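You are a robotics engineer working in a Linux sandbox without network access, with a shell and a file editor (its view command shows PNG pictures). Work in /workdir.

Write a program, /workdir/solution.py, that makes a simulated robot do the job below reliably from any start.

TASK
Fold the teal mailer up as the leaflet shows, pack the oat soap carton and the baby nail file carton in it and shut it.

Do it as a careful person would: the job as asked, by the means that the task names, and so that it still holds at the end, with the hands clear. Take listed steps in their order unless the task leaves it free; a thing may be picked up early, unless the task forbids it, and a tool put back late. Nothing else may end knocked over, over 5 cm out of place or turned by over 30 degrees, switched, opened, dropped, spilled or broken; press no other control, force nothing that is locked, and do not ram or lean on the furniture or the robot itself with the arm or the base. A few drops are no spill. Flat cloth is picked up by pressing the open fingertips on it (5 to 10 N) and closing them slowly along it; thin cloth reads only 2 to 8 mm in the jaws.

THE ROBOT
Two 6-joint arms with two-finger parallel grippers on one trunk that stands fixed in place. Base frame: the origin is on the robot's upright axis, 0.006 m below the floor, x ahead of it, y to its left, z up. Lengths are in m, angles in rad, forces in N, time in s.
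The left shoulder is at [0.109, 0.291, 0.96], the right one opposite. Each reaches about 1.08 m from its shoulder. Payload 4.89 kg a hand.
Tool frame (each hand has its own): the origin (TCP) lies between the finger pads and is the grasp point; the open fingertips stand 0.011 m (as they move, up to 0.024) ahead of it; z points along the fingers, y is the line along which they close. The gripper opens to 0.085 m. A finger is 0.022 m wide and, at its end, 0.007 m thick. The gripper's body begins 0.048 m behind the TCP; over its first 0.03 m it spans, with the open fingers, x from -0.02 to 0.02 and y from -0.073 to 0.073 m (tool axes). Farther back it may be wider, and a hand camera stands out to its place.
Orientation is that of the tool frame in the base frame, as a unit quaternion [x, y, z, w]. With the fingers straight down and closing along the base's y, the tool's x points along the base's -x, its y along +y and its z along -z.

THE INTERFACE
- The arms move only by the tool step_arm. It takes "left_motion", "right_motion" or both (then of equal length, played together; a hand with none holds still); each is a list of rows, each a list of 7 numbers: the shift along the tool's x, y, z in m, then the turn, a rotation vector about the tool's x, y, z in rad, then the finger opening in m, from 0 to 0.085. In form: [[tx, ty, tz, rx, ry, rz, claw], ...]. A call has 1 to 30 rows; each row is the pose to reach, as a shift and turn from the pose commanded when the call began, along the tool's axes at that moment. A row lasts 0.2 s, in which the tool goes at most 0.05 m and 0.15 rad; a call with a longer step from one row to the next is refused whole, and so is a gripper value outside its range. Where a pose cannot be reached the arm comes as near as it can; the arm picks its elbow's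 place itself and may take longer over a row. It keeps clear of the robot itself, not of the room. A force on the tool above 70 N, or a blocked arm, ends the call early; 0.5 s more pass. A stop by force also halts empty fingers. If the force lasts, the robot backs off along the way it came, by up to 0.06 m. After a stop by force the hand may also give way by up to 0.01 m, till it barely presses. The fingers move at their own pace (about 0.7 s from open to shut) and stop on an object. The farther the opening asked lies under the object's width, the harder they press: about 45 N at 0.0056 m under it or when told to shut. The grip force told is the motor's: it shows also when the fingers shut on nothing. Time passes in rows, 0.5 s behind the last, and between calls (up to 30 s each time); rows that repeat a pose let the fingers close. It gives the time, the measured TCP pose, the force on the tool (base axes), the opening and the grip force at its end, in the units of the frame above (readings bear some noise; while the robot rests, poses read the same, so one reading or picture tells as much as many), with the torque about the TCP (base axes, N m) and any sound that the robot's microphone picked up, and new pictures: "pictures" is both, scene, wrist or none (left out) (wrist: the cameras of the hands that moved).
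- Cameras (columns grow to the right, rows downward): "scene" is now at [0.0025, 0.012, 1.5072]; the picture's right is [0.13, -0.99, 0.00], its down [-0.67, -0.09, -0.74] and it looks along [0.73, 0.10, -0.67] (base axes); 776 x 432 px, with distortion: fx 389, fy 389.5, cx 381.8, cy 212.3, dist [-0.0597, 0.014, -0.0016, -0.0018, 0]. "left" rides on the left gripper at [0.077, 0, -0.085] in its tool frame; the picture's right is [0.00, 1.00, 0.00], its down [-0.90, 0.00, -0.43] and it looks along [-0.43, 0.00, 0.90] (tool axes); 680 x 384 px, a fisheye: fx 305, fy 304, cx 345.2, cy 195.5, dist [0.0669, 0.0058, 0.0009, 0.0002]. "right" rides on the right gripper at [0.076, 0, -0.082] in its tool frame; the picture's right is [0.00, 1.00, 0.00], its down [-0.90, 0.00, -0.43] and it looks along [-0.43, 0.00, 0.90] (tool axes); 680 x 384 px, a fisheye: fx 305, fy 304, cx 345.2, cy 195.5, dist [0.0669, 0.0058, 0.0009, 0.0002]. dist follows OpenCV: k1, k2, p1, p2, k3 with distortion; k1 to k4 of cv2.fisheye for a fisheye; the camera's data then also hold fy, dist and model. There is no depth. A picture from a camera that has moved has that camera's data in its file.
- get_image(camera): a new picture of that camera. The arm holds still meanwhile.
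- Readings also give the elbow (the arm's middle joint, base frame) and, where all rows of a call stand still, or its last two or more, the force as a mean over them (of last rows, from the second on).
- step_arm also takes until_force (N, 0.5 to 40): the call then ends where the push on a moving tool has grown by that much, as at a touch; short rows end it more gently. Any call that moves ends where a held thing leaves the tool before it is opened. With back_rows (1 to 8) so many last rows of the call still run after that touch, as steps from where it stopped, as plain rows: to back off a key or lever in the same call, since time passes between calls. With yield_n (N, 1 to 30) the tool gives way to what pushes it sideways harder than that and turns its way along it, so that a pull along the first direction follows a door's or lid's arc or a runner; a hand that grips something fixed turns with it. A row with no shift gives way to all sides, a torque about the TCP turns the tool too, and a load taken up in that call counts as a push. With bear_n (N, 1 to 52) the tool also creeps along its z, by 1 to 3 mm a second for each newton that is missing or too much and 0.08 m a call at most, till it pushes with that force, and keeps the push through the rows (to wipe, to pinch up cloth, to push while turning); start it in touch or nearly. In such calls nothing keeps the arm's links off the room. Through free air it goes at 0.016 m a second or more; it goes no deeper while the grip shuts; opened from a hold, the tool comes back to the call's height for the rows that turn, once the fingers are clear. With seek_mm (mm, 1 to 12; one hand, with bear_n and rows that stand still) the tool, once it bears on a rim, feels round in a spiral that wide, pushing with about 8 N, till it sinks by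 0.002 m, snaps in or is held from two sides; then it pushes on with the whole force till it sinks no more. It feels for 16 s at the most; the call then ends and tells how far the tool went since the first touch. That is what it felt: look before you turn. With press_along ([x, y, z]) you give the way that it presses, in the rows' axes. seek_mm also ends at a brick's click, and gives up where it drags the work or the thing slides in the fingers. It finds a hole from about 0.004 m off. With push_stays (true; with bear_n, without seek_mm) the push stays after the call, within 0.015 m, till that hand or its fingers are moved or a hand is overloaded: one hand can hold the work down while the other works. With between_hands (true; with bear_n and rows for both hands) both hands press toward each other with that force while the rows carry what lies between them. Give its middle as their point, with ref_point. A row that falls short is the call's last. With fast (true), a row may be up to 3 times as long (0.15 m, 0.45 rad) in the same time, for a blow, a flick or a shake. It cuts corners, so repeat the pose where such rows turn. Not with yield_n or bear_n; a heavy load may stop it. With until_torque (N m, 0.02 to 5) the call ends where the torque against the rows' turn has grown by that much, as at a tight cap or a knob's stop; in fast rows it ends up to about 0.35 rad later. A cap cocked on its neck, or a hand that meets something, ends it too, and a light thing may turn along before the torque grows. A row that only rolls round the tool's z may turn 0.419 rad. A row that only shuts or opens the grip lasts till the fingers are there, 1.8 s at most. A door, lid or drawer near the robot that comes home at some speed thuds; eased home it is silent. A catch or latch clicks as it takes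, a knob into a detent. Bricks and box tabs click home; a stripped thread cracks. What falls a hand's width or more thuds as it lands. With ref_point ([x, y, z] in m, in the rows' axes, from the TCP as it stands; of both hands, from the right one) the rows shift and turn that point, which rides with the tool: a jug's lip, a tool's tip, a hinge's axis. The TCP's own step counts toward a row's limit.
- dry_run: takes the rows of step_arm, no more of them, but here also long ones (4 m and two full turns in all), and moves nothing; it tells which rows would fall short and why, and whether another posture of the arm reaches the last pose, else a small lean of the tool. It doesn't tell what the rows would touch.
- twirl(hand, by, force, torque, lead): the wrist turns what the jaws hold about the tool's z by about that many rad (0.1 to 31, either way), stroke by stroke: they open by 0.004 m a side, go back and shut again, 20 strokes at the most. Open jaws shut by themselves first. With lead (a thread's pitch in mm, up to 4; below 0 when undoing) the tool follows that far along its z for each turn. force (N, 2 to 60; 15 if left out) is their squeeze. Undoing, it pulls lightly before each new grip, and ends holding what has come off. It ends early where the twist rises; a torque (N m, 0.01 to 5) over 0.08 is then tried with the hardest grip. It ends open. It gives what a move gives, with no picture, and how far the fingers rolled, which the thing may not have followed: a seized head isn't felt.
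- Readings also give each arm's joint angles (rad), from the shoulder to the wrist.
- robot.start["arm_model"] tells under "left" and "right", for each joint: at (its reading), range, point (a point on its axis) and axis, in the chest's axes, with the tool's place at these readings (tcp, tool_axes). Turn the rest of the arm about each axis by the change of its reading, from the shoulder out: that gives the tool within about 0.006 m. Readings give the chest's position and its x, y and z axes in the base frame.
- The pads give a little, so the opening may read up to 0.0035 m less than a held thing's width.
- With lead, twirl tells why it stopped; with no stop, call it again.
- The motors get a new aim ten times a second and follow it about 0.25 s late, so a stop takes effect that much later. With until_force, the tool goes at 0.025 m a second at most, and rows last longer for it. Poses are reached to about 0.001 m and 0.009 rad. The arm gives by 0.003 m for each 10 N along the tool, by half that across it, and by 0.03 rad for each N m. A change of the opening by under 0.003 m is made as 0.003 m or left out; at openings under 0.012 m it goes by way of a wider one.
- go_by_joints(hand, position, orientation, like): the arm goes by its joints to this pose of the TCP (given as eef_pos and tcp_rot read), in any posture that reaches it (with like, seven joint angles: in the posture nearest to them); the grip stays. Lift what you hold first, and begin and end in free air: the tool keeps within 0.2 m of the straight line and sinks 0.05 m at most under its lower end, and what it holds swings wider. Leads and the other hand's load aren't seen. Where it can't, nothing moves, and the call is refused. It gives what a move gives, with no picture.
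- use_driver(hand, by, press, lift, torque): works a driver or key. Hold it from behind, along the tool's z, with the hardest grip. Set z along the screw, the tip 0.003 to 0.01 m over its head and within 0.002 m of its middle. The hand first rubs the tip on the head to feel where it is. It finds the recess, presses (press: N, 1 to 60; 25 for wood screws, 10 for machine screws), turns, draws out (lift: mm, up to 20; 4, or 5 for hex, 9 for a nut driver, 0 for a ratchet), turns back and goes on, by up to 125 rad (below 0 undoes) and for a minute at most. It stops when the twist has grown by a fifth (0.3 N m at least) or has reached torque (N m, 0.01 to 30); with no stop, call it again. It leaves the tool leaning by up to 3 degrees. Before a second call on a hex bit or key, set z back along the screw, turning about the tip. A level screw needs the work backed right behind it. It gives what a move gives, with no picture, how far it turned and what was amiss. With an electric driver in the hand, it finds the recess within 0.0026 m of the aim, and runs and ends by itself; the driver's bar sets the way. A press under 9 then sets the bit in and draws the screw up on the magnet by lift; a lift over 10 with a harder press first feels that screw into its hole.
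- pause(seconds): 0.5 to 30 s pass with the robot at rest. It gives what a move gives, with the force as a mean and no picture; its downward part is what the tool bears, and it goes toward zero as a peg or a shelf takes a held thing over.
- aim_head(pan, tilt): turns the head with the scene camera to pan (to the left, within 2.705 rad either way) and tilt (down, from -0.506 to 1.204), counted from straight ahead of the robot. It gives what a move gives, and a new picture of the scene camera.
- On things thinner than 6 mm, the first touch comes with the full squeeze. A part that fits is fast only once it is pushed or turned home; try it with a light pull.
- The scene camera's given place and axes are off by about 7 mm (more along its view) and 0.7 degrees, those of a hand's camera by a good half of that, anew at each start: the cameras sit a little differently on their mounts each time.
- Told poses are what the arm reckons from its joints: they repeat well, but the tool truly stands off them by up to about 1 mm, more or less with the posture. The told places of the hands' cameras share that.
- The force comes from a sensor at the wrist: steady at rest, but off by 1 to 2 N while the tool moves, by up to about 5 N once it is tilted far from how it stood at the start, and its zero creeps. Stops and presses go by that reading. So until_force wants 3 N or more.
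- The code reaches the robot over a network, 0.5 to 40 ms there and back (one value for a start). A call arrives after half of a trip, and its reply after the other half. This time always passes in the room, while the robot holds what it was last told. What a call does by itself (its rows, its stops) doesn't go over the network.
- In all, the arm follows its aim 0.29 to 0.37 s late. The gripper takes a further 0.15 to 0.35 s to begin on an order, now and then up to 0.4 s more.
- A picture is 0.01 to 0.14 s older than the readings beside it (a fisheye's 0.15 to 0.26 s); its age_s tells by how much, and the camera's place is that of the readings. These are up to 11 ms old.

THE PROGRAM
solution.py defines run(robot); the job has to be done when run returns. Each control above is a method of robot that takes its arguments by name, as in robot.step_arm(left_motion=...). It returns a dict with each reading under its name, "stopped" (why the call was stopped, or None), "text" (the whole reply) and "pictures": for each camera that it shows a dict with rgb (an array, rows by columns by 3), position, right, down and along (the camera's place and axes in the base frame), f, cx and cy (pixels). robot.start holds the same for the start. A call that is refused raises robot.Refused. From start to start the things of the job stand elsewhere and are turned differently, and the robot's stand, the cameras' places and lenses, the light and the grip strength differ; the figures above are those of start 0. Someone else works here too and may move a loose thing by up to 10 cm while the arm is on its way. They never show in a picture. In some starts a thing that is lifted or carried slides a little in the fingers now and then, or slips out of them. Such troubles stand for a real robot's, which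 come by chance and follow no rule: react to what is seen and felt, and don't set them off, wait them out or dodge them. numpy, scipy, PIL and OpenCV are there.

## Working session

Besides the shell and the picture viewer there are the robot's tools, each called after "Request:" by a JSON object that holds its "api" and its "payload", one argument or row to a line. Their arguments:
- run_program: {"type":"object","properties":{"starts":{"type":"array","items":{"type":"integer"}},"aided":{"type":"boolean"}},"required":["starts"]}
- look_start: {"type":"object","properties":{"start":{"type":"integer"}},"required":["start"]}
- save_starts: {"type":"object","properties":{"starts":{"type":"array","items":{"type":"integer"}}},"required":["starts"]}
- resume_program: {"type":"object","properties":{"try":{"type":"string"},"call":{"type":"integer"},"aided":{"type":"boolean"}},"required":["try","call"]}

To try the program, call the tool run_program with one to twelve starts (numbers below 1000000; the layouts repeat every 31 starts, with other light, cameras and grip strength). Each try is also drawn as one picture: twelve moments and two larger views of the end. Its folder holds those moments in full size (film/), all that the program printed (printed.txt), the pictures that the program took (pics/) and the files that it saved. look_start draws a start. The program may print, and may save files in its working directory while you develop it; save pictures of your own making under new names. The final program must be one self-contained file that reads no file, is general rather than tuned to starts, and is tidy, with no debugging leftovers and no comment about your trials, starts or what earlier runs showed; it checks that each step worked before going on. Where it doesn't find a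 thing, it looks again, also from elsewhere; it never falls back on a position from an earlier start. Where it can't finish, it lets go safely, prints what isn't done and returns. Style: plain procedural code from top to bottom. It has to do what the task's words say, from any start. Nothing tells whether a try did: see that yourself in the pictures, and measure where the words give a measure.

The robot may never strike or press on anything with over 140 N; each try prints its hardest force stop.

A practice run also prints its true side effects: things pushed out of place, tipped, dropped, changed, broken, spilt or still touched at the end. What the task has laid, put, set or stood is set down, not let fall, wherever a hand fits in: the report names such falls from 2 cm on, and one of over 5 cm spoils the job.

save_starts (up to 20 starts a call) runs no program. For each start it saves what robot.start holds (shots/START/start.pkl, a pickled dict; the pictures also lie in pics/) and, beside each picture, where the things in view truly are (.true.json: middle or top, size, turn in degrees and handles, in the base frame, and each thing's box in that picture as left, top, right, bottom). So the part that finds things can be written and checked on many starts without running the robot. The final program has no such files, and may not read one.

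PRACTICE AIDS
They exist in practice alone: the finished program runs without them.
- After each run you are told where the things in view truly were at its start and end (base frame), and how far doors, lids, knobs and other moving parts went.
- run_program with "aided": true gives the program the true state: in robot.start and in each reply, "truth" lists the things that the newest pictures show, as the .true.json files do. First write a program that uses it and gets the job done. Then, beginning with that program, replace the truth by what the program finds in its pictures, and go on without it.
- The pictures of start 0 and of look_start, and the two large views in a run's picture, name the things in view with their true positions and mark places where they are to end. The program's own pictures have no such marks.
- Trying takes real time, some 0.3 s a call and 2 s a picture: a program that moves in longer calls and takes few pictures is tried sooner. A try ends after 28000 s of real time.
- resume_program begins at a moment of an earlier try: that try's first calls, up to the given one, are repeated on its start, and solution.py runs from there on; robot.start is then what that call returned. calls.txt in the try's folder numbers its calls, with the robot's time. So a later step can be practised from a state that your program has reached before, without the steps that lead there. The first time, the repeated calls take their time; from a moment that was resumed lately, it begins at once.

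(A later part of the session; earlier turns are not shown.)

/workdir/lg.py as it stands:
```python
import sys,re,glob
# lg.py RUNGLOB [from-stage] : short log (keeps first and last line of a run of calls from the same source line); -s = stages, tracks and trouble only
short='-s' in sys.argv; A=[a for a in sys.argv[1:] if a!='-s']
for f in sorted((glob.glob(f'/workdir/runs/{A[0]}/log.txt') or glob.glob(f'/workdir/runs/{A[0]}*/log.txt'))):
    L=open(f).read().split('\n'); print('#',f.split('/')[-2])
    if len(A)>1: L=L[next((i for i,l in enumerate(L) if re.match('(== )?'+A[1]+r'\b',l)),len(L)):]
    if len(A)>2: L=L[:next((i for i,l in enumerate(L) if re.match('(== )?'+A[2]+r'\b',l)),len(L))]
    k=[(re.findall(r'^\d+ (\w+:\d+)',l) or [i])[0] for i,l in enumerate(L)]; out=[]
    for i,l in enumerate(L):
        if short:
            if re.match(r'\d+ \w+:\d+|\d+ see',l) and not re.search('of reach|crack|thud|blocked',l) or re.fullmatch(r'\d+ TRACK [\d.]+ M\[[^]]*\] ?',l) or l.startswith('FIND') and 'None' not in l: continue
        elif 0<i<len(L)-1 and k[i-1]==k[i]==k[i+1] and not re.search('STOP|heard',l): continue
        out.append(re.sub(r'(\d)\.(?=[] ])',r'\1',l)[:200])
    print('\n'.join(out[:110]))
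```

Request:
{"api": "run_program", "payload": {
  "starts": [404,405,410,407],
  "aided": true
}}

```text
start 404: the program ran to its end; ended at 751 s after 402 calls; force stops 0; side effects: none; picture: runs/086_start404/film.png
truly, at the start (base frame, m): teal mailer middle [0.728, -0.158, 0.734], turned -135.0 degrees; oat soap carton middle [0.726, -0.555, 0.747], turned 90.0 degrees; teal mailer inside top [0.731, -0.161, 0.735], turned -135.0 degrees; baby nail file carton middle [0.726, -0.466, 0.745], turned 90.0 degrees; teal mailer front wall middle [0.666, -0.096, 0.734], turned to -0.0 degrees (shut 90.0, open 0.0); teal mailer left front ear middle [0.748, -0.015, 0.734], turned to -0.0 degrees (shut 90.0, open 0.0); teal mailer right front ear middle [0.586, -0.179, 0.734], turned to -0.0 degrees (shut 90.0, open 0.0); teal mailer left outer wall middle [0.816, -0.069, 0.734], turned to 0.0 degrees (shut 90.0, open 0.0); teal mailer left wall top middle [0.841, -0.044, 0.734], turned to -0.0 degrees (shut 90.0, open 0.0); teal mailer right outer wall middle [0.64, -0.247, 0.734], turned to 0.0 degrees (shut 90.0, open 0.0); teal mailer left inner wall middle [0.865, -0.02, 0.734], turned to -0.0 degrees (shut 90.0, open 0.0); teal mailer right wall top middle [0.616, -0.271, 0.734], turned to -0.0 degrees (shut 90.0, open 0.0)
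truly, at the end (base frame, m): teal mailer middle [0.748, 0.001, 0.734], turned -100.0 degrees; teal mailer left wall top middle [0.763, 0.09, 0.797], turned to 91.9 degrees (shut 90.0, open 0.0); teal mailer left outer wall middle [0.764, 0.093, 0.765], turned to 89.6 degrees (shut 90.0, open 0.0); teal mailer left inner wall middle [0.763, 0.086, 0.766], turned to 87.5 degrees (shut 90.0, open 0.0); teal mailer lid middle [0.748, 0.001, 0.794], turned to 91.2 degrees (shut 90.0, open 0.0); teal mailer front wall middle [0.692, 0.011, 0.765], turned to 89.2 degrees (shut 90.0, open 0.0); teal mailer right wall top middle [0.732, -0.087, 0.796], turned to 94.0 degrees (shut 90.0, open 0.0); teal mailer right inner wall middle [0.733, -0.084, 0.765], turned to 86.4 degrees (shut 90.0, open 0.0); teal mailer right outer wall middle [0.731, -0.091, 0.765], turned to 89.6 degrees (shut 90.0, open 0.0); gift tray middle [0.718, -0.517, 0.737], turned 97.0 degrees
truly, parts that move: teal mailer front wall turns from 90 (shut) to 0 (open) degrees: -0 at the start, -0 to 128.8 on the way, 89.2 at the end; teal mailer left front ear turns from 90 (shut) to 0 (open) degrees: -0 at the start, -0 to 144.3 on the way, 89.5 at the end; teal mailer right front ear turns from 90 (shut) to 0 (open) degrees: -0 at the start, -0 to 143.1 on the way, 89.5 at the end; teal mailer left outer wall turns from 90 (shut) to 0 (open) degrees: 0 at the start, 0 to 90.5 on the way, 89.6 at the end; teal mailer left wall top turns from 90 (shut) to 0 (open) degrees: -0 at the start, -0.2 to 94.9 on the way, 91.9 at the end; teal mailer right outer wall turns from 90 (shut) to 0 (open) degrees: 0 at the start, 0 to 90.6 on the way, 89.6 at the end; teal mailer left inner wall turns from 90 (shut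) to 0 (open) degrees: -0 at the start, -0 to 140 on the way, 87.5 at the end; teal mailer right wall top turns from 90 (shut) to 0 (open) degrees: -0 at the start, -0.5 to 94.3 on the way, 94 at the end

start 405: the program ran to its end; ended at 708 s after 382 calls; force stops 0; side effects: none; picture: runs/086_start405/film.png
truly, at the start (base frame, m): teal mailer middle [0.698, 0.174, 0.75], turned -65.0 degrees; oat soap carton middle [0.667, -0.31, 0.763], turned -38.0 degrees; teal mailer inside top [0.701, 0.175, 0.752], turned -65.0 degrees; baby nail file carton middle [0.739, -0.366, 0.761], turned -38.0 degrees; teal mailer left front ear middle [0.57, 0.241, 0.75], turned to -0.0 degrees (shut 90.0, open 0.0); teal mailer left outer wall middle [0.645, 0.287, 0.75], turned to -0.0 degrees (shut 90.0, open 0.0); teal mailer front wall middle [0.618, 0.137, 0.75], turned to -0.0 degrees (shut 90.0, open 0.0); teal mailer left wall top middle [0.63, 0.318, 0.75], turned to -0.0 degrees (shut 90.0, open 0.0); teal mailer left inner wall middle [0.615, 0.35, 0.75], turned to -0.0 degrees (shut 90.0, open 0.0); teal mailer left back ear middle [0.727, 0.314, 0.75], turned to 0.0 degrees (shut 90.0, open 0.0); gift tray middle [0.703, -0.338, 0.754], turned -38.0 degrees; teal mailer back wall middle [0.777, 0.211, 0.75], turned to -0.0 degrees (shut 90.0, open 0.0); teal mailer right front ear middle [0.668, 0.033, 0.75], turned to -0.0 degrees (shut 90.0, open 0.0); teal mailer right outer wall middle [0.75, 0.06, 0.75], turned to 0.0 degrees (shut 90.0, open 0.0); teal mailer left lid wing middle [0.811, 0.343, 0.75], turned to 0.0 degrees (shut 90.0, open 0.0); teal mailer right back ear middle [0.825, 0.106, 0.75], turned to 0.0 degrees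 (shut 90.0, open 0.0)
truly, at the end (base frame, m): teal mailer middle [0.689, 0.176, 0.75], turned -91.0 degrees; teal mailer left wall top middle [0.691, 0.267, 0.813], turned to 92.1 degrees (shut 90.0, open 0.0); teal mailer left outer wall middle [0.691, 0.27, 0.782], turned to 89.6 degrees (shut 90.0, open 0.0); teal mailer left inner wall middle [0.691, 0.263, 0.782], turned to 87.4 degrees (shut 90.0, open 0.0); teal mailer lid middle [0.689, 0.176, 0.811], turned to 91.2 degrees (shut 90.0, open 0.0); teal mailer front wall middle [0.632, 0.177, 0.781], turned to 89.2 degrees (shut 90.0, open 0.0); teal mailer right wall top middle [0.687, 0.086, 0.813], turned to 92.9 degrees (shut 90.0, open 0.0); teal mailer right lid wing middle [0.689, 0.094, 0.788], turned to 87.9 degrees (shut 90.0, open 0.0); teal mailer right inner wall middle [0.688, 0.089, 0.782], turned to 87.4 degrees (shut 90.0, open 0.0); teal mailer right outer wall middle [0.687, 0.083, 0.782], turned to 89.6 degrees (shut 90.0, open 0.0)
truly, parts that move: teal mailer left front ear turns from 90 (shut) to 0 (open) degrees: -0 at the start, -0 to 143.7 on the way, 89.5 at the end; teal mailer left outer wall turns from 90 (shut) to 0 (open) degrees: -0 at the start, -0 to 90.5 on the way, 89.6 at the end; teal mailer front wall turns from 90 (shut) to 0 (open) degrees: -0 at the start, -0 to 133.5 on the way, 89.2 at the end; teal mailer left wall top turns from 90 (shut) to 0 (open) degrees: -0 at the start, -0.4 to 93.9 on the way, 92.1 at the end; teal mailer left inner wall turns from 90 (shut) to 0 (open) degrees: -0 at the start, -0 to 140.6 on the way, 87.4 at the end; teal mailer left back ear turns from 90 (shut) to 0 (open) degrees: 0 at the start, -1.4 to 144.2 on the way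, 89.5 at the end; teal mailer back wall turns from 90 (shut) to 0 (open) degrees: -0 at the start, -0 to 135 on the way, 91.2 at the end; teal mailer right front ear turns from 90 (shut) to 0 (open) degrees: -0 at the start, -0 to 143 on the way, 89.5 at the end

start 410: the program ran to its end; ended at 582 s after 339 calls; force stops 0; side effects: gift buds was dropped, not set down; baby nail file carton was let fall 7 cm into its place; picture: runs/086_start410/film.png
truly, at the start (base frame, m): teal mailer middle [0.695, 0.113, 0.744], turned -83.0 degrees; oat soap carton middle [0.799, -0.226, 0.757], turned -106.0 degrees; teal mailer inside top [0.699, 0.114, 0.746], turned -83.0 degrees; baby nail file carton middle [0.772, -0.317, 0.755], turned -106.0 degrees; teal mailer left outer wall middle [0.68, 0.237, 0.744], turned to 0.0 degrees (shut 90.0, open 0.0); teal mailer left wall top middle [0.676, 0.272, 0.744], turned to -0.0 degrees (shut 90.0, open 0.0); teal mailer left inner wall middle [0.672, 0.306, 0.744], turned to -0.0 degrees (shut 90.0, open 0.0); teal mailer left front ear middle [0.595, 0.217, 0.744], turned to -0.0 degrees (shut 90.0, open 0.0); teal mailer left back ear middle [0.767, 0.237, 0.744], turned to 0.0 degrees (shut 90.0, open 0.0); teal mailer front wall middle [0.608, 0.103, 0.744], turned to -0.0 degrees (shut 90.0, open 0.0); teal mailer back wall middle [0.782, 0.124, 0.744], turned to -0.0 degrees (shut 90.0, open 0.0); teal mailer left lid wing middle [0.856, 0.238, 0.744], turned to 0.0 degrees (shut 90.0, open 0.0); gift tray middle [0.785, -0.271, 0.747], turned -106.0 degrees; teal mailer lid middle [0.868, 0.134, 0.744], turned to -0.0 degrees (shut 90.0, open 0.0); teal mailer right inner wall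 middle [0.718, -0.08, 0.744], turned to -0.0 degrees (shut 90.0, open 0.0); teal mailer right outer wall middle [0.71, -0.011, 0.744], turned to 0.0 degrees (shut 90.0, open 0.0)
truly, at the end (base frame, m): teal mailer middle [0.638, 0.125, 0.744], turned -89.0 degrees; oat soap carton middle [0.799, -0.226, 0.757], turned -106.0 degrees; teal mailer inside top [0.642, 0.125, 0.746], turned -89.0 degrees; baby nail file carton middle [0.64, -0.018, 0.752], turned -90.0 degrees; teal mailer left wall top middle [0.637, 0.215, 0.807], turned to 93.7 degrees (shut 90.0, open 0.0); teal mailer right wall top middle [0.639, 0.035, 0.807], turned to 92.0 degrees (shut 90.0, open 0.0); teal mailer left outer wall middle [0.637, 0.218, 0.776], turned to 89.6 degrees (shut 90.0, open 0.0); teal mailer left lid wing middle [0.721, 0.229, 0.856], turned to 24.1 degrees (shut 90.0, open 0.0); teal mailer left inner wall middle [0.637, 0.211, 0.776], turned to 85.7 degrees (shut 90.0, open 0.0); teal mailer right outer wall middle [0.639, 0.031, 0.776], turned to 89.6 degrees (shut 90.0, open 0.0); teal mailer right inner wall middle [0.639, 0.038, 0.776], turned to 87.4 degrees (shut 90.0, open 0.0); teal mailer right lid wing middle [0.731, 0.021, 0.85], turned to 0.3 degrees (shut 90.0, open 0.0); teal mailer front wall middle [0.581, 0.124, 0.775], turned to 89.4 degrees (shut 90.0, open 0.0); teal mailer lid middle [0.73, 0.126, 0.85], turned to -37.9 degrees (shut 90.0, open 0.0); teal mailer back wall middle [0.695, 0.126, 0.776], turned to 89.3 degrees (shut 90.0, open 0.0); teal mailer tuck flap middle [0.781, 0.127, 0.915], turned to 0.1 degrees (shut 90.0, open 0.0)
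truly, parts that move: teal mailer left outer wall turns from 90 (shut) to 0 (open) degrees: 0 at the start, 0 to 90.6 on the way, 89.6 at the end; teal mailer left wall top turns from 90 (shut) to 0 (open) degrees: -0 at the start, -0.3 to 95 on the way, 93.7 at the end; teal mailer left inner wall turns from 90 (shut) to 0 (open) degrees: -0 at the start, -0 to 141.1 on the way, 85.7 at the end; teal mailer left front ear turns from 90 (shut) to 0 (open) degrees: -0 at the start, -0 to 143.8 on the way, 89.5 at the end; teal mailer left back ear turns from 90 (shut) to 0 (open) degrees: 0 at the start, 0 to 143.3 on the way, 89.5 at the end; teal mailer front wall turns from 90 (shut) to 0 (open) degrees: -0 at the start, -0 to 128.3 on the way, 89.4 at the end; teal mailer back wall turns from 90 (shut) to 0 (open) degrees: -0 at the start, -0 to 131.7 on the way, 89.3 at the end; teal mailer left lid wing turns from 90 (shut) to 0 (open) degrees: 0 at the start, 0 to 53.4 on the way, 24.1 at the end

start 407: the program ran to its end; ended at 344 s after 188 calls; force stops 0; side effects: gift box left inner is still touched; picture: runs/086_start407/film.png
truly, at the start (base frame, m): teal mailer middle [0.656, 0.315, 0.734], turned -77.0 degrees; oat soap carton middle [0.824, -0.005, 0.747], turned -129.0 degrees; teal mailer inside top [0.66, 0.316, 0.736], turned -77.0 degrees; baby nail file carton middle [0.766, -0.076, 0.745], turned -129.0 degrees; teal mailer left front ear middle [0.546, 0.409, 0.734], turned to -0.0 degrees (shut 90.0, open 0.0); teal mailer left outer wall middle [0.629, 0.437, 0.734], turned to 0.0 degrees (shut 90.0, open 0.0); teal mailer left wall top middle [0.621, 0.471, 0.734], turned to -0.0 degrees (shut 90.0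, open 0.0); teal mailer front wall middle [0.571, 0.296, 0.734], turned to -0.0 degrees (shut 90.0, open 0.0); teal mailer left inner wall middle [0.614, 0.505, 0.734], turned to -0.0 degrees (shut 90.0, open 0.0); gift tray middle [0.795, -0.041, 0.738], turned -129.0 degrees; teal mailer left back ear middle [0.716, 0.447, 0.734], turned to 0.0 degrees (shut 90.0, open 0.0); teal mailer back wall middle [0.742, 0.335, 0.734], turned to -0.0 degrees (shut 90.0, open 0.0); teal mailer right front ear middle [0.597, 0.184, 0.734], turned to -0.0 degrees (shut 90.0, open 0.0); teal mailer right inner wall middle [0.699, 0.126, 0.734], turned to -0.0 degrees (shut 90.0, open 0.0); teal mailer right outer wall middle [0.684, 0.193, 0.734], turned to 0.0 degrees (shut 90.0, open 0.0); teal mailer left lid wing middle [0.804, 0.456, 0.734], turned to 0.0 degrees (shut 90.0, open 0.0)
truly, at the end (base frame, m): teal mailer middle [0.642, 0.229, 0.734], turned -72.0 degrees; oat soap carton middle [0.824, -0.005, 0.747], turned -129.0 degrees; teal mailer inside top [0.645, 0.23, 0.736], turned -72.0 degrees; baby nail file carton middle [0.766, -0.076, 0.745], turned -129.0 degrees; teal mailer left wall top middle [0.605, 0.343, 0.795], turned to 5.3 degrees (shut 90.0, open 0.0); teal mailer left inner wall middle [0.614, 0.315, 0.801], turned to 104.0 degrees (shut 90.0, open 0.0); teal mailer left back ear middle [0.656, 0.331, 0.772], turned to 83.8 degrees (shut 90.0, open 0.0); teal mailer right front ear middle [0.63, 0.122, 0.77], turned to 70.0 degrees (shut 90.0, open 0.0); teal mailer left outer wall middle [0.609, 0.33, 0.763], turned to 66.5 degrees (shut 90.0, open 0.0); teal mailer right back ear middle [0.713, 0.154, 0.771], turned to 81.9 degrees (shut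 90.0, open 0.0); teal mailer right outer wall middle [0.68, 0.11, 0.734], turned to 0.1 degrees (shut 90.0, open 0.0); teal mailer left front ear middle [0.573, 0.305, 0.771], turned to 82.9 degrees (shut 90.0, open 0.0); teal mailer left lid wing middle [0.729, 0.366, 0.827], turned to 20.7 degrees (shut 90.0, open 0.0); teal mailer front wall middle [0.578, 0.209, 0.764], turned to 71.2 degrees (shut 90.0, open 0.0); teal mailer back wall middle [0.707, 0.25, 0.763], turned to 67.3 degrees (shut 90.0, open 0.0); teal mailer right wall top middle [0.69, 0.077, 0.734], turned to 0.0 degrees (shut 90.0, open 0.0)
truly, parts that move: teal mailer left front ear turns from 90 (shut) to 0 (open) degrees: -0 at the start, -0 to 143.4 on the way, 82.9 at the end; teal mailer left outer wall turns from 90 (shut) to 0 (open) degrees: 0 at the start, 0 to 88.8 on the way, 66.5 at the end; teal mailer left wall top turns from 90 (shut) to 0 (open) degrees: -0 at the start, -6.2 to 13.4 on the way, 5.3 at the end; teal mailer front wall turns from 90 (shut) to 0 (open) degrees: -0 at the start, -0 to 127.4 on the way, 71.2 at the end; teal mailer left inner wall turns from 90 (shut) to 0 (open) degrees: -0 at the start, -0 to 123.9 on the way, 104 at the end; teal mailer left back ear turns from 90 (shut) to 0 (open) degrees: 0 at the start, 0 to 143 on the way, 83.8 at the end; teal mailer back wall turns from 90 (shut) to 0 (open) degrees: -0 at the start, -0 to 131.4 on the way, 67.3 at the end; teal mailer right front ear turns from 90 (shut) to 0 (open) degrees: -0 at the start, -0 to 141.8 on the way, 70 at the end
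```

```bash
cd /workdir; python3 lg.py 086_start407 sides; echo; python3 lg.py 086_start410 pack | cut -c1-160
```

```text
# 086_start407
== sides @120 t=214 real=553
121 set_flap_ajar:849 l[-210.2 0.2 11.8] F[-0.4 0.1 -0 ] g44.0/0.0 H46 
122 set_flap_ajar:851 l[-210.9 -0.1 3.4] F[-0.3 -1 2.1] g44.0/0.0 H46 STOP 
123 set_flap_ajar:854 l[-200.2 -0.1 3.4] F[-4.7 -2.5 3.7] g44.4/2.0 H45 
128 set_flap_ajar:854 l[-178.3 0.7 53.9] F[-11.7 -1.8 8.9] g45.6/5.3 H46 li=37 lt=10
129 set_flap_ajar:861 l[-189 -0.5 69.2] F[0.1 -0.3 0 ] g44.0/0.1 H46 li=16 lt=-0
130 set_flap_ajar:862 l[-231.7 -0.3 73.2] F[0.4 -1.3 0.2] g44.0/0.0 H46 M[2.3 1.3 -0.5 0.2 0 ]
132 TRACK 0.01 M[0.2 0 -0.5 0.1 0 ]
133 get_under_flap:868 l[-224.2 0.2 28.5] F[-0.1 -1.1 -0.1] g44.0/0.1 H45 
134 get_under_flap:869 l[-195.5 0 19 ] F[-2.2 -1.6 3.8] g44.0/0.1 H45 
135 raise_side:992 l[-69.7 -0.5 109.2] F[-1.6 0.9 2.6] g44.4/0.2 H45 li=42 lt=13 lo=68
136 raise_side:993 l[-207.1 -0.1 121.2] F[-0.2 -1.1 0.2] g44.0/0.2 H45 li=21 lt=1
138 TRACK 0.02 M[-0.3 -0.2 -0.5 0.1 0 ]
139 lift_off:635 r[39.7 -0 19.2] F[0.3 0.6 0.3] g0.0/29.7 M[1 -4.5 -0.5 0.1 0 ]
140 lift_off:635 r[39.2 2.5 45.4] F[0.4 0.4 0.4] g0.0/29.9 
141 square_walls:1008 r[95.9 0.6 75.8] F[0.1 0.4 0.3] g84.4/0.1 lo=33
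142 square_walls:1010 r[95.7 0.8 65.9] F[0 0.3 1.5] g84.4/0.2 STOP M[1.2 -3.5 -0.5 0.1 0 ]
143 square_walls:1013 r[95.7 0.3 64.7] F[0.3 0.4 5.4] g78.8/1.7 M[0.2 -3.4 -0.5 0.1 0 ] back=66
151 square_walls:1013 r[95.1 1.3 51.8] F[-0.2 1.7 11.8] g31.6/1.4 M[0.2 -9.4 -0.5 0.1 0 ] front=73
152 roll_side:1050 l[-211.2 13.5 23.6] F[-0.2 -2 -0.1] g14.0/0.0 M[0.3 -15.5 -0.5 0.1 0 ] lid=-35
153 roll_side:1051 l[-94.2 12.6 91 ] F[-1.7 -2.4 0.3] g60.1/0.0 M[-0 -17.5 0.5 0.1 1 ] li=33 lt=7 lw=16 lbe=89 lo=82 lfe=86
154 roll_inner_wall:1035 l[-79.5 12.4 81.8] F[-1.8 -1.1 3.7] g60.3/1.3 M[-0 -17.5 -0.5 0.1 0 ] li=39 lt=10 lo=86
165 roll_inner_wall:1035 l[-75.7 12.9 54.2] F[-0.3 -1.3 -0.5] g48.9/0.6 M[4.9 -12.2 -0.5 3.1 0 ] li=98 rbe=83 lo=83 lfe=87
166 lift_off:635 r[95.2 -0.7 65 ] F[0.1 0.2 0 ] g30.0/0.0 M[10 -12 -0.5 4.1 0 ] lbe=84 li=101 lo=79 lfe=85 lw=21 back=67
167 square_walls:1008 r[95.2 -0.4 75.7] F[-0.1 0.2 -0 ] g84.4/0.1 M[13.1 -11.5 -0.5 4.1 0 ] lo=76 front=71
168 square_walls:1010 r[94.9 -0.3 66 ] F[-0.2 0.1 0.9] g84.4/1.0 STOP M[14.2 -10.6 -0.5 4.1 0 ]
169 square_walls:1013 r[96.1 0.3 63.6] F[-0.5 0.2 4.9] g79.2/1.4 rbe=80 back=74
177 square_walls:1013 r[96.2 -0 39.2] F[-0 0.2 0.1] g29.5/0.1 
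178 roll_inner_wall:1035 l[-76 14 55.6] F[1.5 -1.9 11.4] g47.6/11.3 M[13.2 -4.4 -0.5 9.1 0 ] lt=2 lbe=89 li=106 lo=77 lfe=89
182 roll_inner_wall:1035 l[-75.8 13.7 56.6] F[-0.1 -0.6 5.7] g48.9/2.6 M[25.5 -3.3 -0.5 9.1 0 ] lt=5 li=104 lbe=83 lo=66 lfe=83 back=68
183 lift_off:635 r[96.1 -0.5 59 ] F[0.2 0 0.2] g29.5/0.1 
184 square_walls:1008 r[95.7 -0.4 76 ] F[0.1 0.4 0.1] g84.4/0.1 
185 square_walls:1010 r[95.7 0.6 50.5] F[0.1 0.1 -0.1] g84.4/0.0 
FAILED sides Trouble('the fingers felt nothing under them')


# 086_start410
== pack @236 t=428 real=1049
237 look_for:1157 r[408.6 69.9 154.1] F[-1.2 -0.7 -1.1] g84.3/0.0 
FIND right oat [347.8 156.9] w52.5 [2.7 1.7 0.3 -1.5 0 ]
239 look_for:1157 r[408.6 69.9 154.2] F[-1.6 -0.8 -1.9] g84.3/0.1 
FIND right baby [439.5 128.1] w41.0 [2.6 0.4 -0.4 -1 -0.8]
241 look_for:1157 r[408.6 69.9 154.2] F[-1.6 -0.8 -1.8] g84.3/0.0 
FIND right baby [439.4 127.9] w41.0 [2.4 0.6 -0.3 -1 -1 ]
243 reach_round:1227 r[439.1 127.5 140.2] F[-0.4 -0.5 0.3] g63.3/0.0 
FIND right baby [440.4 126.3] w42.0 [0.8 -0.5 -0.1 0 -1 ]
245 reach_round:1227 r[440.2 126.1 64.3] F[-0.1 -0.5 -0.3] g63.3/0.3 
247 reach_round:1233 r[440.1 126.5 9.8] F[0.5 -0 -0.1] g63.3/0.0 
SLID [0.3 0.2 -0.5]
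249 grip_lightly:1243 r[440.1 126.5 6.2] F[0.6 -0.1 0 ] g45.1/0.1 
263 grip_lightly:1243 r[440.1 126.5 5.7] F[0.6 0.1 0.1] g41.6/3.8 
264 carry_in:1262 r[200.2 -0.6 39 ] F[-0.2 0.3 -0.3] g41.6/3.2 file[200.5 -1.2 45.7 -0 0 ]
266 TRACK 0.01 M[-2 -1.9 0.2 -0.1 0 ]
SLID [0.5 -0.5 -0.5]
268 carry_in:1271 r[136.5 -0.5 78 ] F[0.4 0.3 0.1] g41.6/3.2 file[137.1 -1.4 85.7 -0.1 0 ]
270 carry_in:1271 r[136.6 -0.5 78 ] F[0.3 0.3 0.4] g41.3/0.0 
INJECTED DROP [136.6 -0.5 78 ]
272 pack_carton:1312 r[136.7 -0.3 109.8] F[0.3 0.3 0.2] g51.1/0.0 
273 withdraw:643 r[199.7 -80 181.1] F[0.1 -1.1 -0.3] g84.3/0.1 
274 look_for:1157 r[406.8 69.3 154.6] F[-0.9 0.2 -0.8] g84.3/0.1 
FIND right baby [140.1 -1.4] w42.8 [0.1 -3.1 0.9 0.8 0 ]
276 reach_round:1227 r[140.2 -1.5 146.8] F[-0.4 -0.2 -0.1] g65.1/0.0 
FIND right baby [137.2 -1 ] w42.8 [0.4 -0.1 0.6 0.8 -1 ]
278 reach_round:1227 r[137.5 -0.8 72 ] F[0.2 0.5 -0.4] g65.1/0.0 
280 reach_round:1233 r[136.8 -0.9 58.5] F[-0.3 -0.1 0.6] g65.1/0.1 STOP 
281 lift_off:635 r[137.1 -0.9 78.4] F[0 0.1 -0.2] g65.1/0.2 M[-1.9 -0.9 0.2 -0.1 0 ]
282 withdraw:643 r[199.6 -80 180.7] F[-0 -0.7 -0.4] g84.3/0.1 
283 look_for:1157 r[407.6 68.5 154.3] F[-0.5 0.4 -0.6] g84.3/0.0 
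FIND right baby [140.4 -1.5] w42.5 [-0 -3.4 1.8 0.5 0 ]
285 reach_round:1227 r[139.9 -1.6 147.6] F[-0.4 -0.4 0.2] g65.1/0.1 
FIND right baby [137.1 -1.3] w42.8 [0.1 -0 0.5 0.8 -1.2]
287 reach_round:1227 r[137.1 -1.1 72.8] F[-0.3 0.5 -0.2] g65.1/0.1 
289 reach_round:1233 r[137 -1.1 58.5] F[0.2 -0.4 0.8] g65.1/0.2 STOP 
290 lift_off:635 r[137.1 -1.5 78.1] F[0.4 -0.4 0.2] g65.1/0.0 
291 withdraw:643 r[199.8 -80.5 181 ] F[0.9 -0.7 0.3] g84.3/0.1 
292 look_for:1157 r[406.2 69.8 155 ] F[-0.7 0 -1.1] g84.3/0.0 
FIND right baby [140.3 -1.2] w42.5 [0.3 -3.2 1.3 0.5 -0.2]
294 reach_round:1227 r[140.2 -1.6 146.6] F[-0.1 -0.1 -0.3] g65.1/0.0 
FIND right baby [137.3 -1.2] w42.5 [0.2 -0.2 0.3 0.5 -1 ]
296 reach_round:1227 r[137.2 -1.3 72.5] F[-0.2 0.1 0.1] g65.1/0.0 
298 reach_round:1233 r[137.3 -1.1 58.8] F[-0.1 0.5 0.1] g65.1/0.4 STOP 
299 lift_off:635 r[136.9 -1 78.3] F[0.3 0.2 0.2] g65.1/0.0 
300 withdraw:643 r[199.9 -79.8 180.2] F[0 -0.9 -0.5] g84.3/0.1 
301 look_for:1157 r[406.9 69.2 154.2] F[-0.7 -0.3 -0.4] g84.3/0.1 
FIND right baby [140.3 -1.2] w42.8 [0.3 -3.2 1 0.8 -0.2]
303 reach_round:1227 r[139.9 -1.6 140.2] F[-0.4 0 0.1] g65.1/0.0 
FIND right baby [136.8 -1.6] w42.8 [-0.2 0.3 0.4 0.8 -1.2]
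305 reach_round:1227 r[136.9 -1.9 65.7] F[-0.5 0.8 0.1] g65.1/0.0 
307 reach_round:1233 r[136.7 -1.4 58.6] F[-0.1 0 0.6] g65.1/0.4 STOP 
308 lift_off:635 r[136.5 -1.9 78.3] F[0.7 -0.2 -0 ] g65.1/0.0 
309 withdraw:643 r[200 -80.5 180.2] F[-0 -1.2 -0.1] g84.3/0.1 
310 look_for:1157 r[406.8 68.9 155 ] F[-0.9 -0 -0.6] g84.3/0.1 
FIND right baby [140 -1.4] w42.5 [0 -3 0.9 0.5 0 ]
312 reach_round:1227 r[139.8 -1.6 147.2] F[-0.6 -0.2 0 ] g65.1/0.1 
FIND right baby [137.2 -0.9] w42.8 [0.5 -0.1 0.3 0.8 -1.2]
314 reach_round:1227 r[136.9 -1.2 71.8] F[-0.4 0.2 -0.3] g65.1/0.1 
316 reach_round:1233 r[136.7 -1.2 58.6] F[-0.1 0 0.7] g65.1/0.1 STOP 
317 lift_off:635 r[137.2 -1.4 78.9] F[0.4 0.2 0.6] g65.1/0.1 
318 withdraw:643 r[200.7 -79.6 180.4] F[0.1 -1.2 -0.1] g84.3/0.1 
319 look_for:1157 r[406.7 69.5 153.7] F[-1.2 0.3 -1.1] g84.3/0.0 
FIND right baby [140 -1.5] w42.8 [-0 -2.9 1.1 0.8 0 ]
321 reach_round:1227 r[140.3 -2 147.2] F[-0.5 -0.2 0.2] g65.1/0.1 
FIND right baby [137 -1.2] w42.5 [0.2 0.1 0.3 0.5 -1 ]
323 reach_round:1227 r[137.5 -1.2 72.2] F[-0 0 0.2] g65.1/0.1 
325 reach_round:1233 r[136.7 -1.2 26.2] F[-0.1 0.8 0 ] g65.1/0.2 STOP M[-5.9 -0.8 0.2 -0.1 0 ]
326 lift_off:635 r[136.8 -1.3 45.9] F[-0.3 -0.2 0.6] g65.1/0.1 
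327 withdraw:643 r[199.5 -79.6 180.9] F[0.2 -1.2 0.2] g84.3/0.1 
328 look_for:1157 r[407.3 68.7 154 ] F[-0.6 0.5 -0.7] g84.3/0.1 
FIND right baby [140.1 -1.5] w43.0 [0 -3.1 1.3 1 -0.2]
330 reach_round:1227 r[140.1 -2.3 147.4] F[-0.6 0.1 0.5] g65.1/0.1 
FIND right baby [137.1 -1.1] w42.8 [0.4 -0.1 0.3 0.8 -1 ]
332 reach_round:1227 r[137.2 -0.7 72.3] F[-0.2 0.7 0.1] g65.1/0.1 
334 reach_round:1233 r[136.9 -1.4 26.3] F[0.2 0.2 0.3] g65.1/0.2 STOP 
335 lift_off:635 r[137.3 -1.8 46.2] F[0.1 -0.2 -0.3] g65.1/0.1 
336 withdraw:643 r[199.6 -79.9 180.7] F[0.3 -0.8 0.2] g84.0/0.0 
FAILED pack Trouble('the baby nail file carton could not be packed')
```

```bash
cd /workdir && for s in 404 405; do grep -n "INJECT\|FIND\|SLID\|FAILED\|== " runs/086_start$s/log.txt | cut -c1-150; python3 lg.py 086_start$s shove | cut -c1-150; done
```

```text
1:== place @0 t=0 real=0
13:== walls @23 t=40 real=77
88:== sides @120 t=216 real=560
196:== pack @236 t=413 real=1027
198:FIND right oat [554.9 57.8] w52.2 [0.8 -0.4 0.1 -0.8 -2.2]
200:FIND right baby [466.1 48.6] w41.8 [1.8 -0.1 -0.2 -0.2 -0.2]
202:FIND right baby [465.9 48.5] w41.8 [1.8 0. -0.3 -0.2 -0.2]
204:FIND right baby [466. 46.5] w42.0 [-0.2 0.2 -0.4 0. 0. ]
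207:SLID [0. -0.2 0.2]
224:INJECTED DROP [279. 13.7 39. ]
229:FIND right baby [280.9 12.5] w40.5 [-1.9 -2. -0.2 -1.5 -2.5]
231:FIND right baby [278.2 13.2] w42.5 [-0.9 0.6 -0.7 0.5 -1.5]
234:SLID [-0.1 0.5 -2. ]
250:SLID [-0.6 0.9 -2.5]
255:FIND right baby [-33.1 13.9] w43.8 [0.4 0.2 0.2 1.8 -0.5]
258:FIND right oat [552.6 58.1] w52.5 [0.9 0.3 0.2 -0.5 -2.2]
260:FIND right oat [552.5 57.6] w53.2 [0.5 0.5 -0.1 0.2 -1.2]
263:SLID [-0.2 -0.3 1.2]
281:SLID [-0.7 -0.3 1.2]
286:FIND right oat [33.2 13.4] w55.5 [0.4 -0.7 0.2 2.5 0. ]
289:== flaps @333 t=600 real=1265
310:== home @359 t=655 real=1455
339:== shove @391 t=712 real=1636
344:== tray @395 t=730 real=1658
350:== END @402 t=751 real=1686
# 086_start404
== shove @391 t=712 real=1636
392 shove:25 r[379.7 42.7 82.8] F[0.1 0.4 0.2] g49.9/0.0 
393 shove:26 r[463.2 59 3.7] F[-0.2 -0.2 -0.1] g49.9/0.0 gift[573.4 84.4 6 12 0 ]
394 shove:27 r[455.4 57.7 114 ] F[-0.1 -0.3 0.4] g49.9/0.1 
395 withdraw:643 r[200.1 -79.7 179.4] F[0.5 -0.6 -0.5] g84.0/0.0 
== tray @395 t=730 real=1658
396 clear_view:681 r[605.7 -194.8 285.7] F[0.6 -0.3 -0.1] g84.0/0.0 
398 push_tray_back:1514 r[708.5 127.4 83.1] F[0.3 -0.1 0.2] g49.9/0.1 
399 push_tray_back:1515 r[622.2 102.1 3.9] F[0.7 0.5 0 ] g49.9/0.0 gift[516.5 61.2 6 17 0 ]
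400 push_tray_back:1516 r[629.6 103.8 114.1] F[0.3 -0.2 -0 ] g49.9/0.1 
401 clear_view:681 r[606 -195.2 285.6] F[0 -0.3 0 ] g84.0/0.0 
== END @402 t=751 real=1686

1:== place @0 t=0 real=0
13:== walls @23 t=39 real=73
88:== sides @120 t=216 real=581
197:== pack @237 t=415 real=1050
199:FIND right oat [489. 10.3] w47.0 [2.3 1.2 0.6 -1. -1. ]
201:FIND right baby [542.3 85.5] w41.0 [3. 0.6 0.2 -3. -2.2]
203:FIND right oat [488.8 10.7] w47.0 [2.6 1.3 0.4 -1. -0.8]
205:FIND right oat [488.8 8. ] w48.0 [-0.1 1.5 -0. 0. -1.8]
208:SLID [0.5 -0.2 1.5]
221:SLID [0.3 -0.5 -0.2]
226:FIND right oat [-31.1 14.5] w50.8 [2.1 0.2 -0.7 2.8 0.2]
229:FIND right baby [540.9 87.1] w41.2 [2.2 0.7 0.3 -2.8 -2. ]
231:FIND right baby [540.8 84.6] w43.5 [-0.4 0.9 0.3 -0.5 -1.8]
234:SLID [-0.2 -0. 0.2]
248:SLID [0.3 -0.5 -0.2]
252:INJECTED DROP [56.1 -0.4 80.3]
256:FIND right baby None None None
258:FIND right baby None None None
260:FIND right baby None None None
263:FIND left baby [55.3 -1.1] w44.0 [-0. 1.3 -0.7 0. -0.2]
267:== flaps @310 t=551 real=1238
291:== home @337 t=607 real=1430
322:== shove @371 t=668 real=1624
327:== tray @375 t=683 real=1643
333:== END @382 t=708 real=1674
# 086_start405
== shove @371 t=668 real=1624
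372 shove:25 r[519.8 -129.1 83.7] F[1.2 0.4 0.1] g50.4/0.0 
373 shove:26 r[518.8 -44.2 3.8] F[0.8 -1 0.1] g50.4/0.1 gift[531.4 70.2 7.7 53 0 ]
374 shove:27 r[519.2 -52.1 114.1] F[0.9 -0.6 0.1] g50.4/0.1 
375 withdraw:643 r[199.9 -80.5 180.3] F[2 -0 0.2] g84.5/0.1 
== tray @375 t=683 real=1643
376 clear_view:681 r[744 -225.9 323.1] F[1.6 -0.3 0 ] g84.5/0.0 
378 push_tray_back:1514 r[562 225.6 82.4] F[1.3 -0 0.5] g50.4/0.0 
379 push_tray_back:1515 r[546.5 151.6 2.8] F[1.8 0.6 0.3] g50.4/0.1 gift[520.9 39 7.7 52 0 ]
380 push_tray_back:1516 r[548.4 159 113.4] F[1.2 -0.3 -0.1] g50.4/0.1 
381 clear_view:681 r[743.4 -227 323.8] F[1.1 -0.4 0.1] g84.5/0.1 
== END @382 t=708 real=1674
```

```bash
cd /workdir && grep -n "hold_down\|bear_down\|TRACK\|fold_ear" runs/086_start407/log.txt | sed -n '14,60p' | cut -c1-170; grep "^1[345][0-9] " runs/086_start407/log.txt | sed -n '7,26p' | cut -c1-170; echo; grep "lift_off\|square_walls" runs/086_start404/log.txt | sed -n '4,22p' | cut -c1-170; ls runs/086_start407/*.pkl | tr '\n' ' '; cat vw.py
```

```text
51:72 hold_down:623 l[-44.9 18. 17.2] F[-0.9 0.1 1.1] g0.0/32.5 
52:73 hold_down:624 l[-44.8 18.2 2.6] F[-0.9 -0.5 1.8] g0.0/32.3 STOP 
53:74 bear_down:616 l[-44.1 20.8 2. ] F[-1.5 -4.6 36.3] g0.0/30.2 M[1.5 3.2 -0.5 0.4 0. ]
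54:76 TRACK 0.01 M[0.6 -0.3 -0.5 0.4 0. ]
59:83 TRACK 0.01 M[0.5 0.2 -0.5 -0.4 0. ]
60:84 fold_ear:957 r[132.5 -88.8 25.2] F[-0.3 1.6 0. ] g0.0/29.5 H46 
61:85 fold_ear:958 r[62. -32.2 36.1] F[0.9 1.5 0.2] g0.0/29.9 H46 rfe=142 front=69
62:86 fold_ear:958 r[62. -32.2 36.1] F[0.9 1.5 0.2] g0.0/29.9 H46 
63:87 fold_ear:959 r[163.8 -0.1 75.2] F[0.4 1.1 -0. ] g60.1/0.1 H46 rfe=82
64:90 TRACK 0.01 M[-0. -0.1 -0.5 -0.5 0. ]
65:91 fold_ear:957 r[133.9 91.1 22.4] F[-0.1 1.3 0. ] g0.0/31.8 H46 
66:92 fold_ear:958 r[60.9 36.1 38.1] F[0.8 0.7 0.8] g0.0/31.7 H46 rbe=142 back=62
67:93 fold_ear:958 r[60.9 36.1 38.1] F[0.8 0.7 0.8] g0.0/31.7 H46 
68:94 fold_ear:959 r[163.5 0.2 74.8] F[0.7 0.3 0.2] g59.6/0.1 H46 rbe=82
69:97 TRACK 0.01 M[0.5 0.3 -0.5 -0.4 0. ]
74:102 hold_down:623 r[40. -0.1 18.1] F[0.3 1.1 0.1] g0.0/30.1 
75:103 hold_down:624 r[39.8 0.6 6.2] F[-0. 0.6 1.2] g0.0/29.9 STOP 
76:104 bear_down:616 r[38.7 2.7 5.2] F[1.5 -3.2 33.7] g0.0/29.7 M[-1.9 -2.4 -0.5 0.6 0. ]
77:106 TRACK 0.01 M[-0.3 -0. -0.5 0.2 0. ]
78:107 fold_ear:957 l[-133.8 -89.4 23.6] F[0.2 -1.1 0.5] g0.0/28.7 H46 
79:108 fold_ear:958 l[-61.8 -34.3 37. ] F[-0.5 -0.9 0.6] g0.0/28.6 H46 lfe=143
80:109 fold_ear:958 l[-61.8 -34.3 37. ] F[-0.4 -0.9 0.7] g0.0/28.7 H46 
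81:110 fold_ear:959 l[-164.1 0.3 75.6] F[-0.7 -1.8 0.2] g60.3/0.0 H46 lfe=83
82:113 TRACK 0.02 M[0.9 -0.3 -0.5 0.3 0. ]
83:114 fold_ear:957 l[-135. 92.9 19.8] F[0.2 -1.5 0.2] g0.0/32.2 H46 
84:115 fold_ear:958 l[-60.4 39.8 39.3] F[-1.3 -2. 0.8] g0.0/32.0 H46 lbe=143
85:116 fold_ear:958 l[-60.4 39.8 39.3] F[-1.3 -2. 0.8] g0.0/32.1 H46 
86:117 fold_ear:959 l[-163.6 0.2 74.4] F[0.1 -2.7 0.3] g60.1/0.1 H46 M[1.1 0.6 -0.5 0.3 0. ] lbe=82
87:120 TRACK 0.02 M[1.2 0.5 -0.5 0.2 0. ]
99:132 TRACK 0.01 M[0.2 0. -0.5 0.1 0. ]
104:138 TRACK 0.02 M[-0.3 -0.2 -0.5 0.1 0. ]
138 TRACK 0.02 M[-0.3 -0.2 -0.5 0.1 0. ]
139 lift_off:635 r[39.7 -0. 19.2] F[0.3 0.6 0.3] g0.0/29.7 M[1. -4.5 -0.5 0.1 0. ]
140 lift_off:635 r[39.2 2.5 45.4] F[0.4 0.4 0.4] g0.0/29.9 
141 square_walls:1008 r[95.9 0.6 75.8] F[0.1 0.4 0.3] g84.4/0.1 lo=33
142 square_walls:1010 r[95.7 0.8 65.9] F[0. 0.3 1.5] g84.4/0.2 STOP M[1.2 -3.5 -0.5 0.1 0. ]
143 square_walls:1013 r[95.7 0.3 64.7] F[0.3 0.4 5.4] g78.8/1.7 M[0.2 -3.4 -0.5 0.1 0. ] back=66
144 square_walls:1013 r[95.4 -0.2 63.3] F[0.2 0.2 6.4] g71.3/1.0 back=72 front=72
145 square_walls:1013 r[95.2 -0.4 61.8] F[-0. 0.3 7. ] g67.2/1.4 back=76 front=75
146 square_walls:1013 r[95.3 0.3 59.7] F[-0. 0.1 7. ] g60.3/0.7 back=80 front=80
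147 square_walls:1013 r[95.3 0. 57.8] F[0.4 0.5 6.8] g54.7/0.4 back=84 front=83
148 square_walls:1013 r[95.4 -0.2 55.7] F[0.4 0.4 6.3] g49.6/0.0 back=88 front=86
149 square_walls:1013 r[95.3 0.1 53.7] F[0.3 0.3 8.2] g44.4/0.1 back=91 front=90
150 square_walls:1013 r[95.1 1. 52.6] F[0.7 1.1 10.6] g37.2/0.1 M[-0.1 -5.3 -0.5 0.1 0. ] front=86
151 square_walls:1013 r[95.1 1.3 51.8] F[-0.2 1.7 11.8] g31.6/1.4 M[0.2 -9.4 -0.5 0.1 0. ] front=73
152 roll_side:1050 l[-211.2 13.5 23.6] F[-0.2 -2. -0.1] g14.0/0.0 M[0.3 -15.5 -0.5 0.1 0. ] lid=-35
153 roll_side:1051 l[-94.2 12.6 91. ] F[-1.7 -2.4 0.3] g60.1/0.0 M[-0. -17.5 0.5 0.1 1. ] li=33 lt=7 lw=16 lbe=89 lo=82 lfe=86
154 roll_inner_wall:1035 l[-79.5 12.4 81.8] F[-1.8 -1.1 3.7] g60.3/1.3 M[-0. -17.5 -0.5 0.1 0. ] li=39 lt=10 lo=86
155 roll_inner_wall:1035 l[-77. 12.6 72.9] F[0.4 -2.1 2.1] g60.3/2.3 lt=13 li=50
156 roll_inner_wall:1035 l[-75.4 13. 64.3] F[-0.7 -1.1 2.4] g58.8/0.9 li=64
157 roll_inner_wall:1035 l[-75.6 12.8 58.4] F[-0. -1.3 2.1] g52.8/0.6 li=78

67 lift_off:635 r[-0.3 -14.3 44.7] F[0.4 -0.1 -1.3] g0.0/76.1 
98 lift_off:635 l[-44.4 14.8 21.7] F[-0.2 -0.3 0. ] g0.0/76.5 M[1. -0.4 1.5 0.4 0. ]
99 lift_off:635 l[-44.3 15.3 45.5] F[0.1 -0.3 0.6] g0.0/75.5 
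100 lift_off:635 r[162.8 -0. 95.4] F[0.8 -0.6 -1. ] g60.8/0.4 
139 lift_off:635 r[39.6 -0.5 22.5] F[0.6 -0.7 -0.5] g0.0/72.8 
140 lift_off:635 r[39.9 -0.6 44.9] F[0.6 -0.5 -0.7] g0.0/73.1 
141 square_walls:1008 r[95.5 -0.4 76.4] F[0.2 0.3 0.5] g84.5/0.2 
142 square_walls:1010 r[95.2 0.5 66.7] F[0.4 0.5 0.5] g84.5/0.3 STOP 
143 square_walls:1013 r[95.3 -0.1 65.8] F[-0.5 0.3 5.9] g78.5/1.4 
144 square_walls:1013 r[95.4 0.4 63.3] F[-0.3 0.1 6.7] g68.9/1.3 front=78 back=72
145 square_walls:1013 r[95.7 0.4 61.6] F[0.4 -0.1 6.9] g65.3/0.9 front=81 back=76
146 square_walls:1013 r[96. 0.1 60.1] F[0.9 -0.2 5.8] g60.3/0.6 front=84 back=79
147 square_walls:1013 r[95.5 0.5 57.2] F[0.8 -0.6 7.3] g50.7/0.7 front=89 back=84
148 square_walls:1013 r[95.3 -0.4 55.3] F[1.2 0.5 6.2] g46.8/0.0 back=87
149 square_walls:1013 r[95.7 0.5 53.3] F[0.2 0.5 7.4] g40.3/0.2 back=90
150 square_walls:1013 r[95.6 -0.5 50.4] F[0.1 -0.2 7.5] g36.4/0.1 lid=-35
151 square_walls:1013 r[95.4 -0.4 47.6] F[1.1 -0. 7.5] g29.1/0.1 
174 lift_off:635 r[95.8 -0.9 64. ] F[0.3 -0.1 -0.5] g28.3/0.1 M[-4. 1.7 1.5 -1. 0. ] lt=92
176 lift_off:635 l[-94.5 -19.4 112.5] F[-2.2 2.3 0.3] g29.9/0.2 
runs/086_start407/s000.pkl runs/086_start407/s023.pkl runs/086_start407/s120.pkl runs/086_start407/v002.pkl runs/086_start407/v004.pkl runs/086_start407/v005.pkl runs/086_start407/v011.pkl runs/086_start407/v013.pkl runs/086_start407/v014.pkl runs/086_start407/v016.pkl runs/086_start407/v017.pkl runs/086_start407/v019.pkl runs/086_start407/v020.pkl runs/086_start407/v022.pkl runs/086_start407/v023.pkl runs/086_start407/v027.pkl runs/086_start407/v028.pkl runs/086_start407/v039.pkl runs/086_start407/v040.pkl runs/086_start407/v046.pkl runs/086_start407/v047.pkl runs/086_start407/v051.pkl runs/086_start407/v052.pkl runs/086_start407/v053.pkl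 runs/086_start407/v055.pkl runs/086_start407/v056.pkl runs/086_start407/v057.pkl runs/086_start407/v059.pkl runs/086_start407/v060.pkl runs/086_start407/v061.pkl runs/086_start407/v069.pkl runs/086_start407/v070.pkl runs/086_start407/v071.pkl runs/086_start407/v075.pkl runs/086_start407/v076.pkl runs/086_start407/v081.pkl runs/086_start407/v082.pkl runs/086_start407/v083.pkl runs/086_start407/v088.pkl runs/086_start407/v089.pkl runs/086_start407/v090.pkl runs/086_start407/v095.pkl runs/086_start407/v096.pkl runs/086_start407/v097.pkl runs/086_start407/v105.pkl runs/086_start407/v106.pkl runs/086_start407/v111.pkl runs/086_start407/v112.pkl runs/086_start407/v113.pkl runs/086_start407/v118.pkl runs/086_start407/v119.pkl runs/086_start407/v120.pkl runs/086_start407/v131.pkl runs/086_start407/v132.pkl runs/086_start407/v137.pkl runs/086_start407/v138.pkl runs/086_start407/v186.pkl runs/086_start407/v187.pkl runs/086_start407/v188.pkl # vw.py RUN n n n ... : views with the model drawn in (as known at that time)
from dev.off import *
run=sorted(glob.glob(f'/workdir/runs/{sys.argv[1]}*'),key=len)[0]; tiles=[]
def draw(v,st=None):
    im=v['rgb'].copy()
    for axes,origin,outline in folded(st or known):
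        p=np.concatenate([np.linspace(a,b,6) for a,b in zip(outline,np.roll(outline,-1,0))])@axes.T[:2]+origin
        cv2.polylines(im,[np.int32(project(v,p).clip(-2000,2000)*8)],True,(255,0,0),1,cv2.LINE_AA,3)
    return im
if __name__=='__main__':
    for n in sys.argv[2:]:
        v,T=load(f'{run}/v{abs(int(n)):03d}.pkl'); im=draw(v) if int(n)>0 else v['rgb'].copy()
        if v['camera']=='scene':
            c=np.int32(project(v,to_room([0,30,50]))).clip([170,96],[776-170,432-96]); im=cv2.resize(im[c[1]-96:c[1]+96,c[0]-170:c[0]+170],None,fx=2,fy=2,interpolation=cv2.INTER_CUBIC)
        cv2.putText(im,f"{n} {v['camera']}",(5,18),0,.6,(255,255,0),2); tiles.append(im)
    tile(tiles,2)
```

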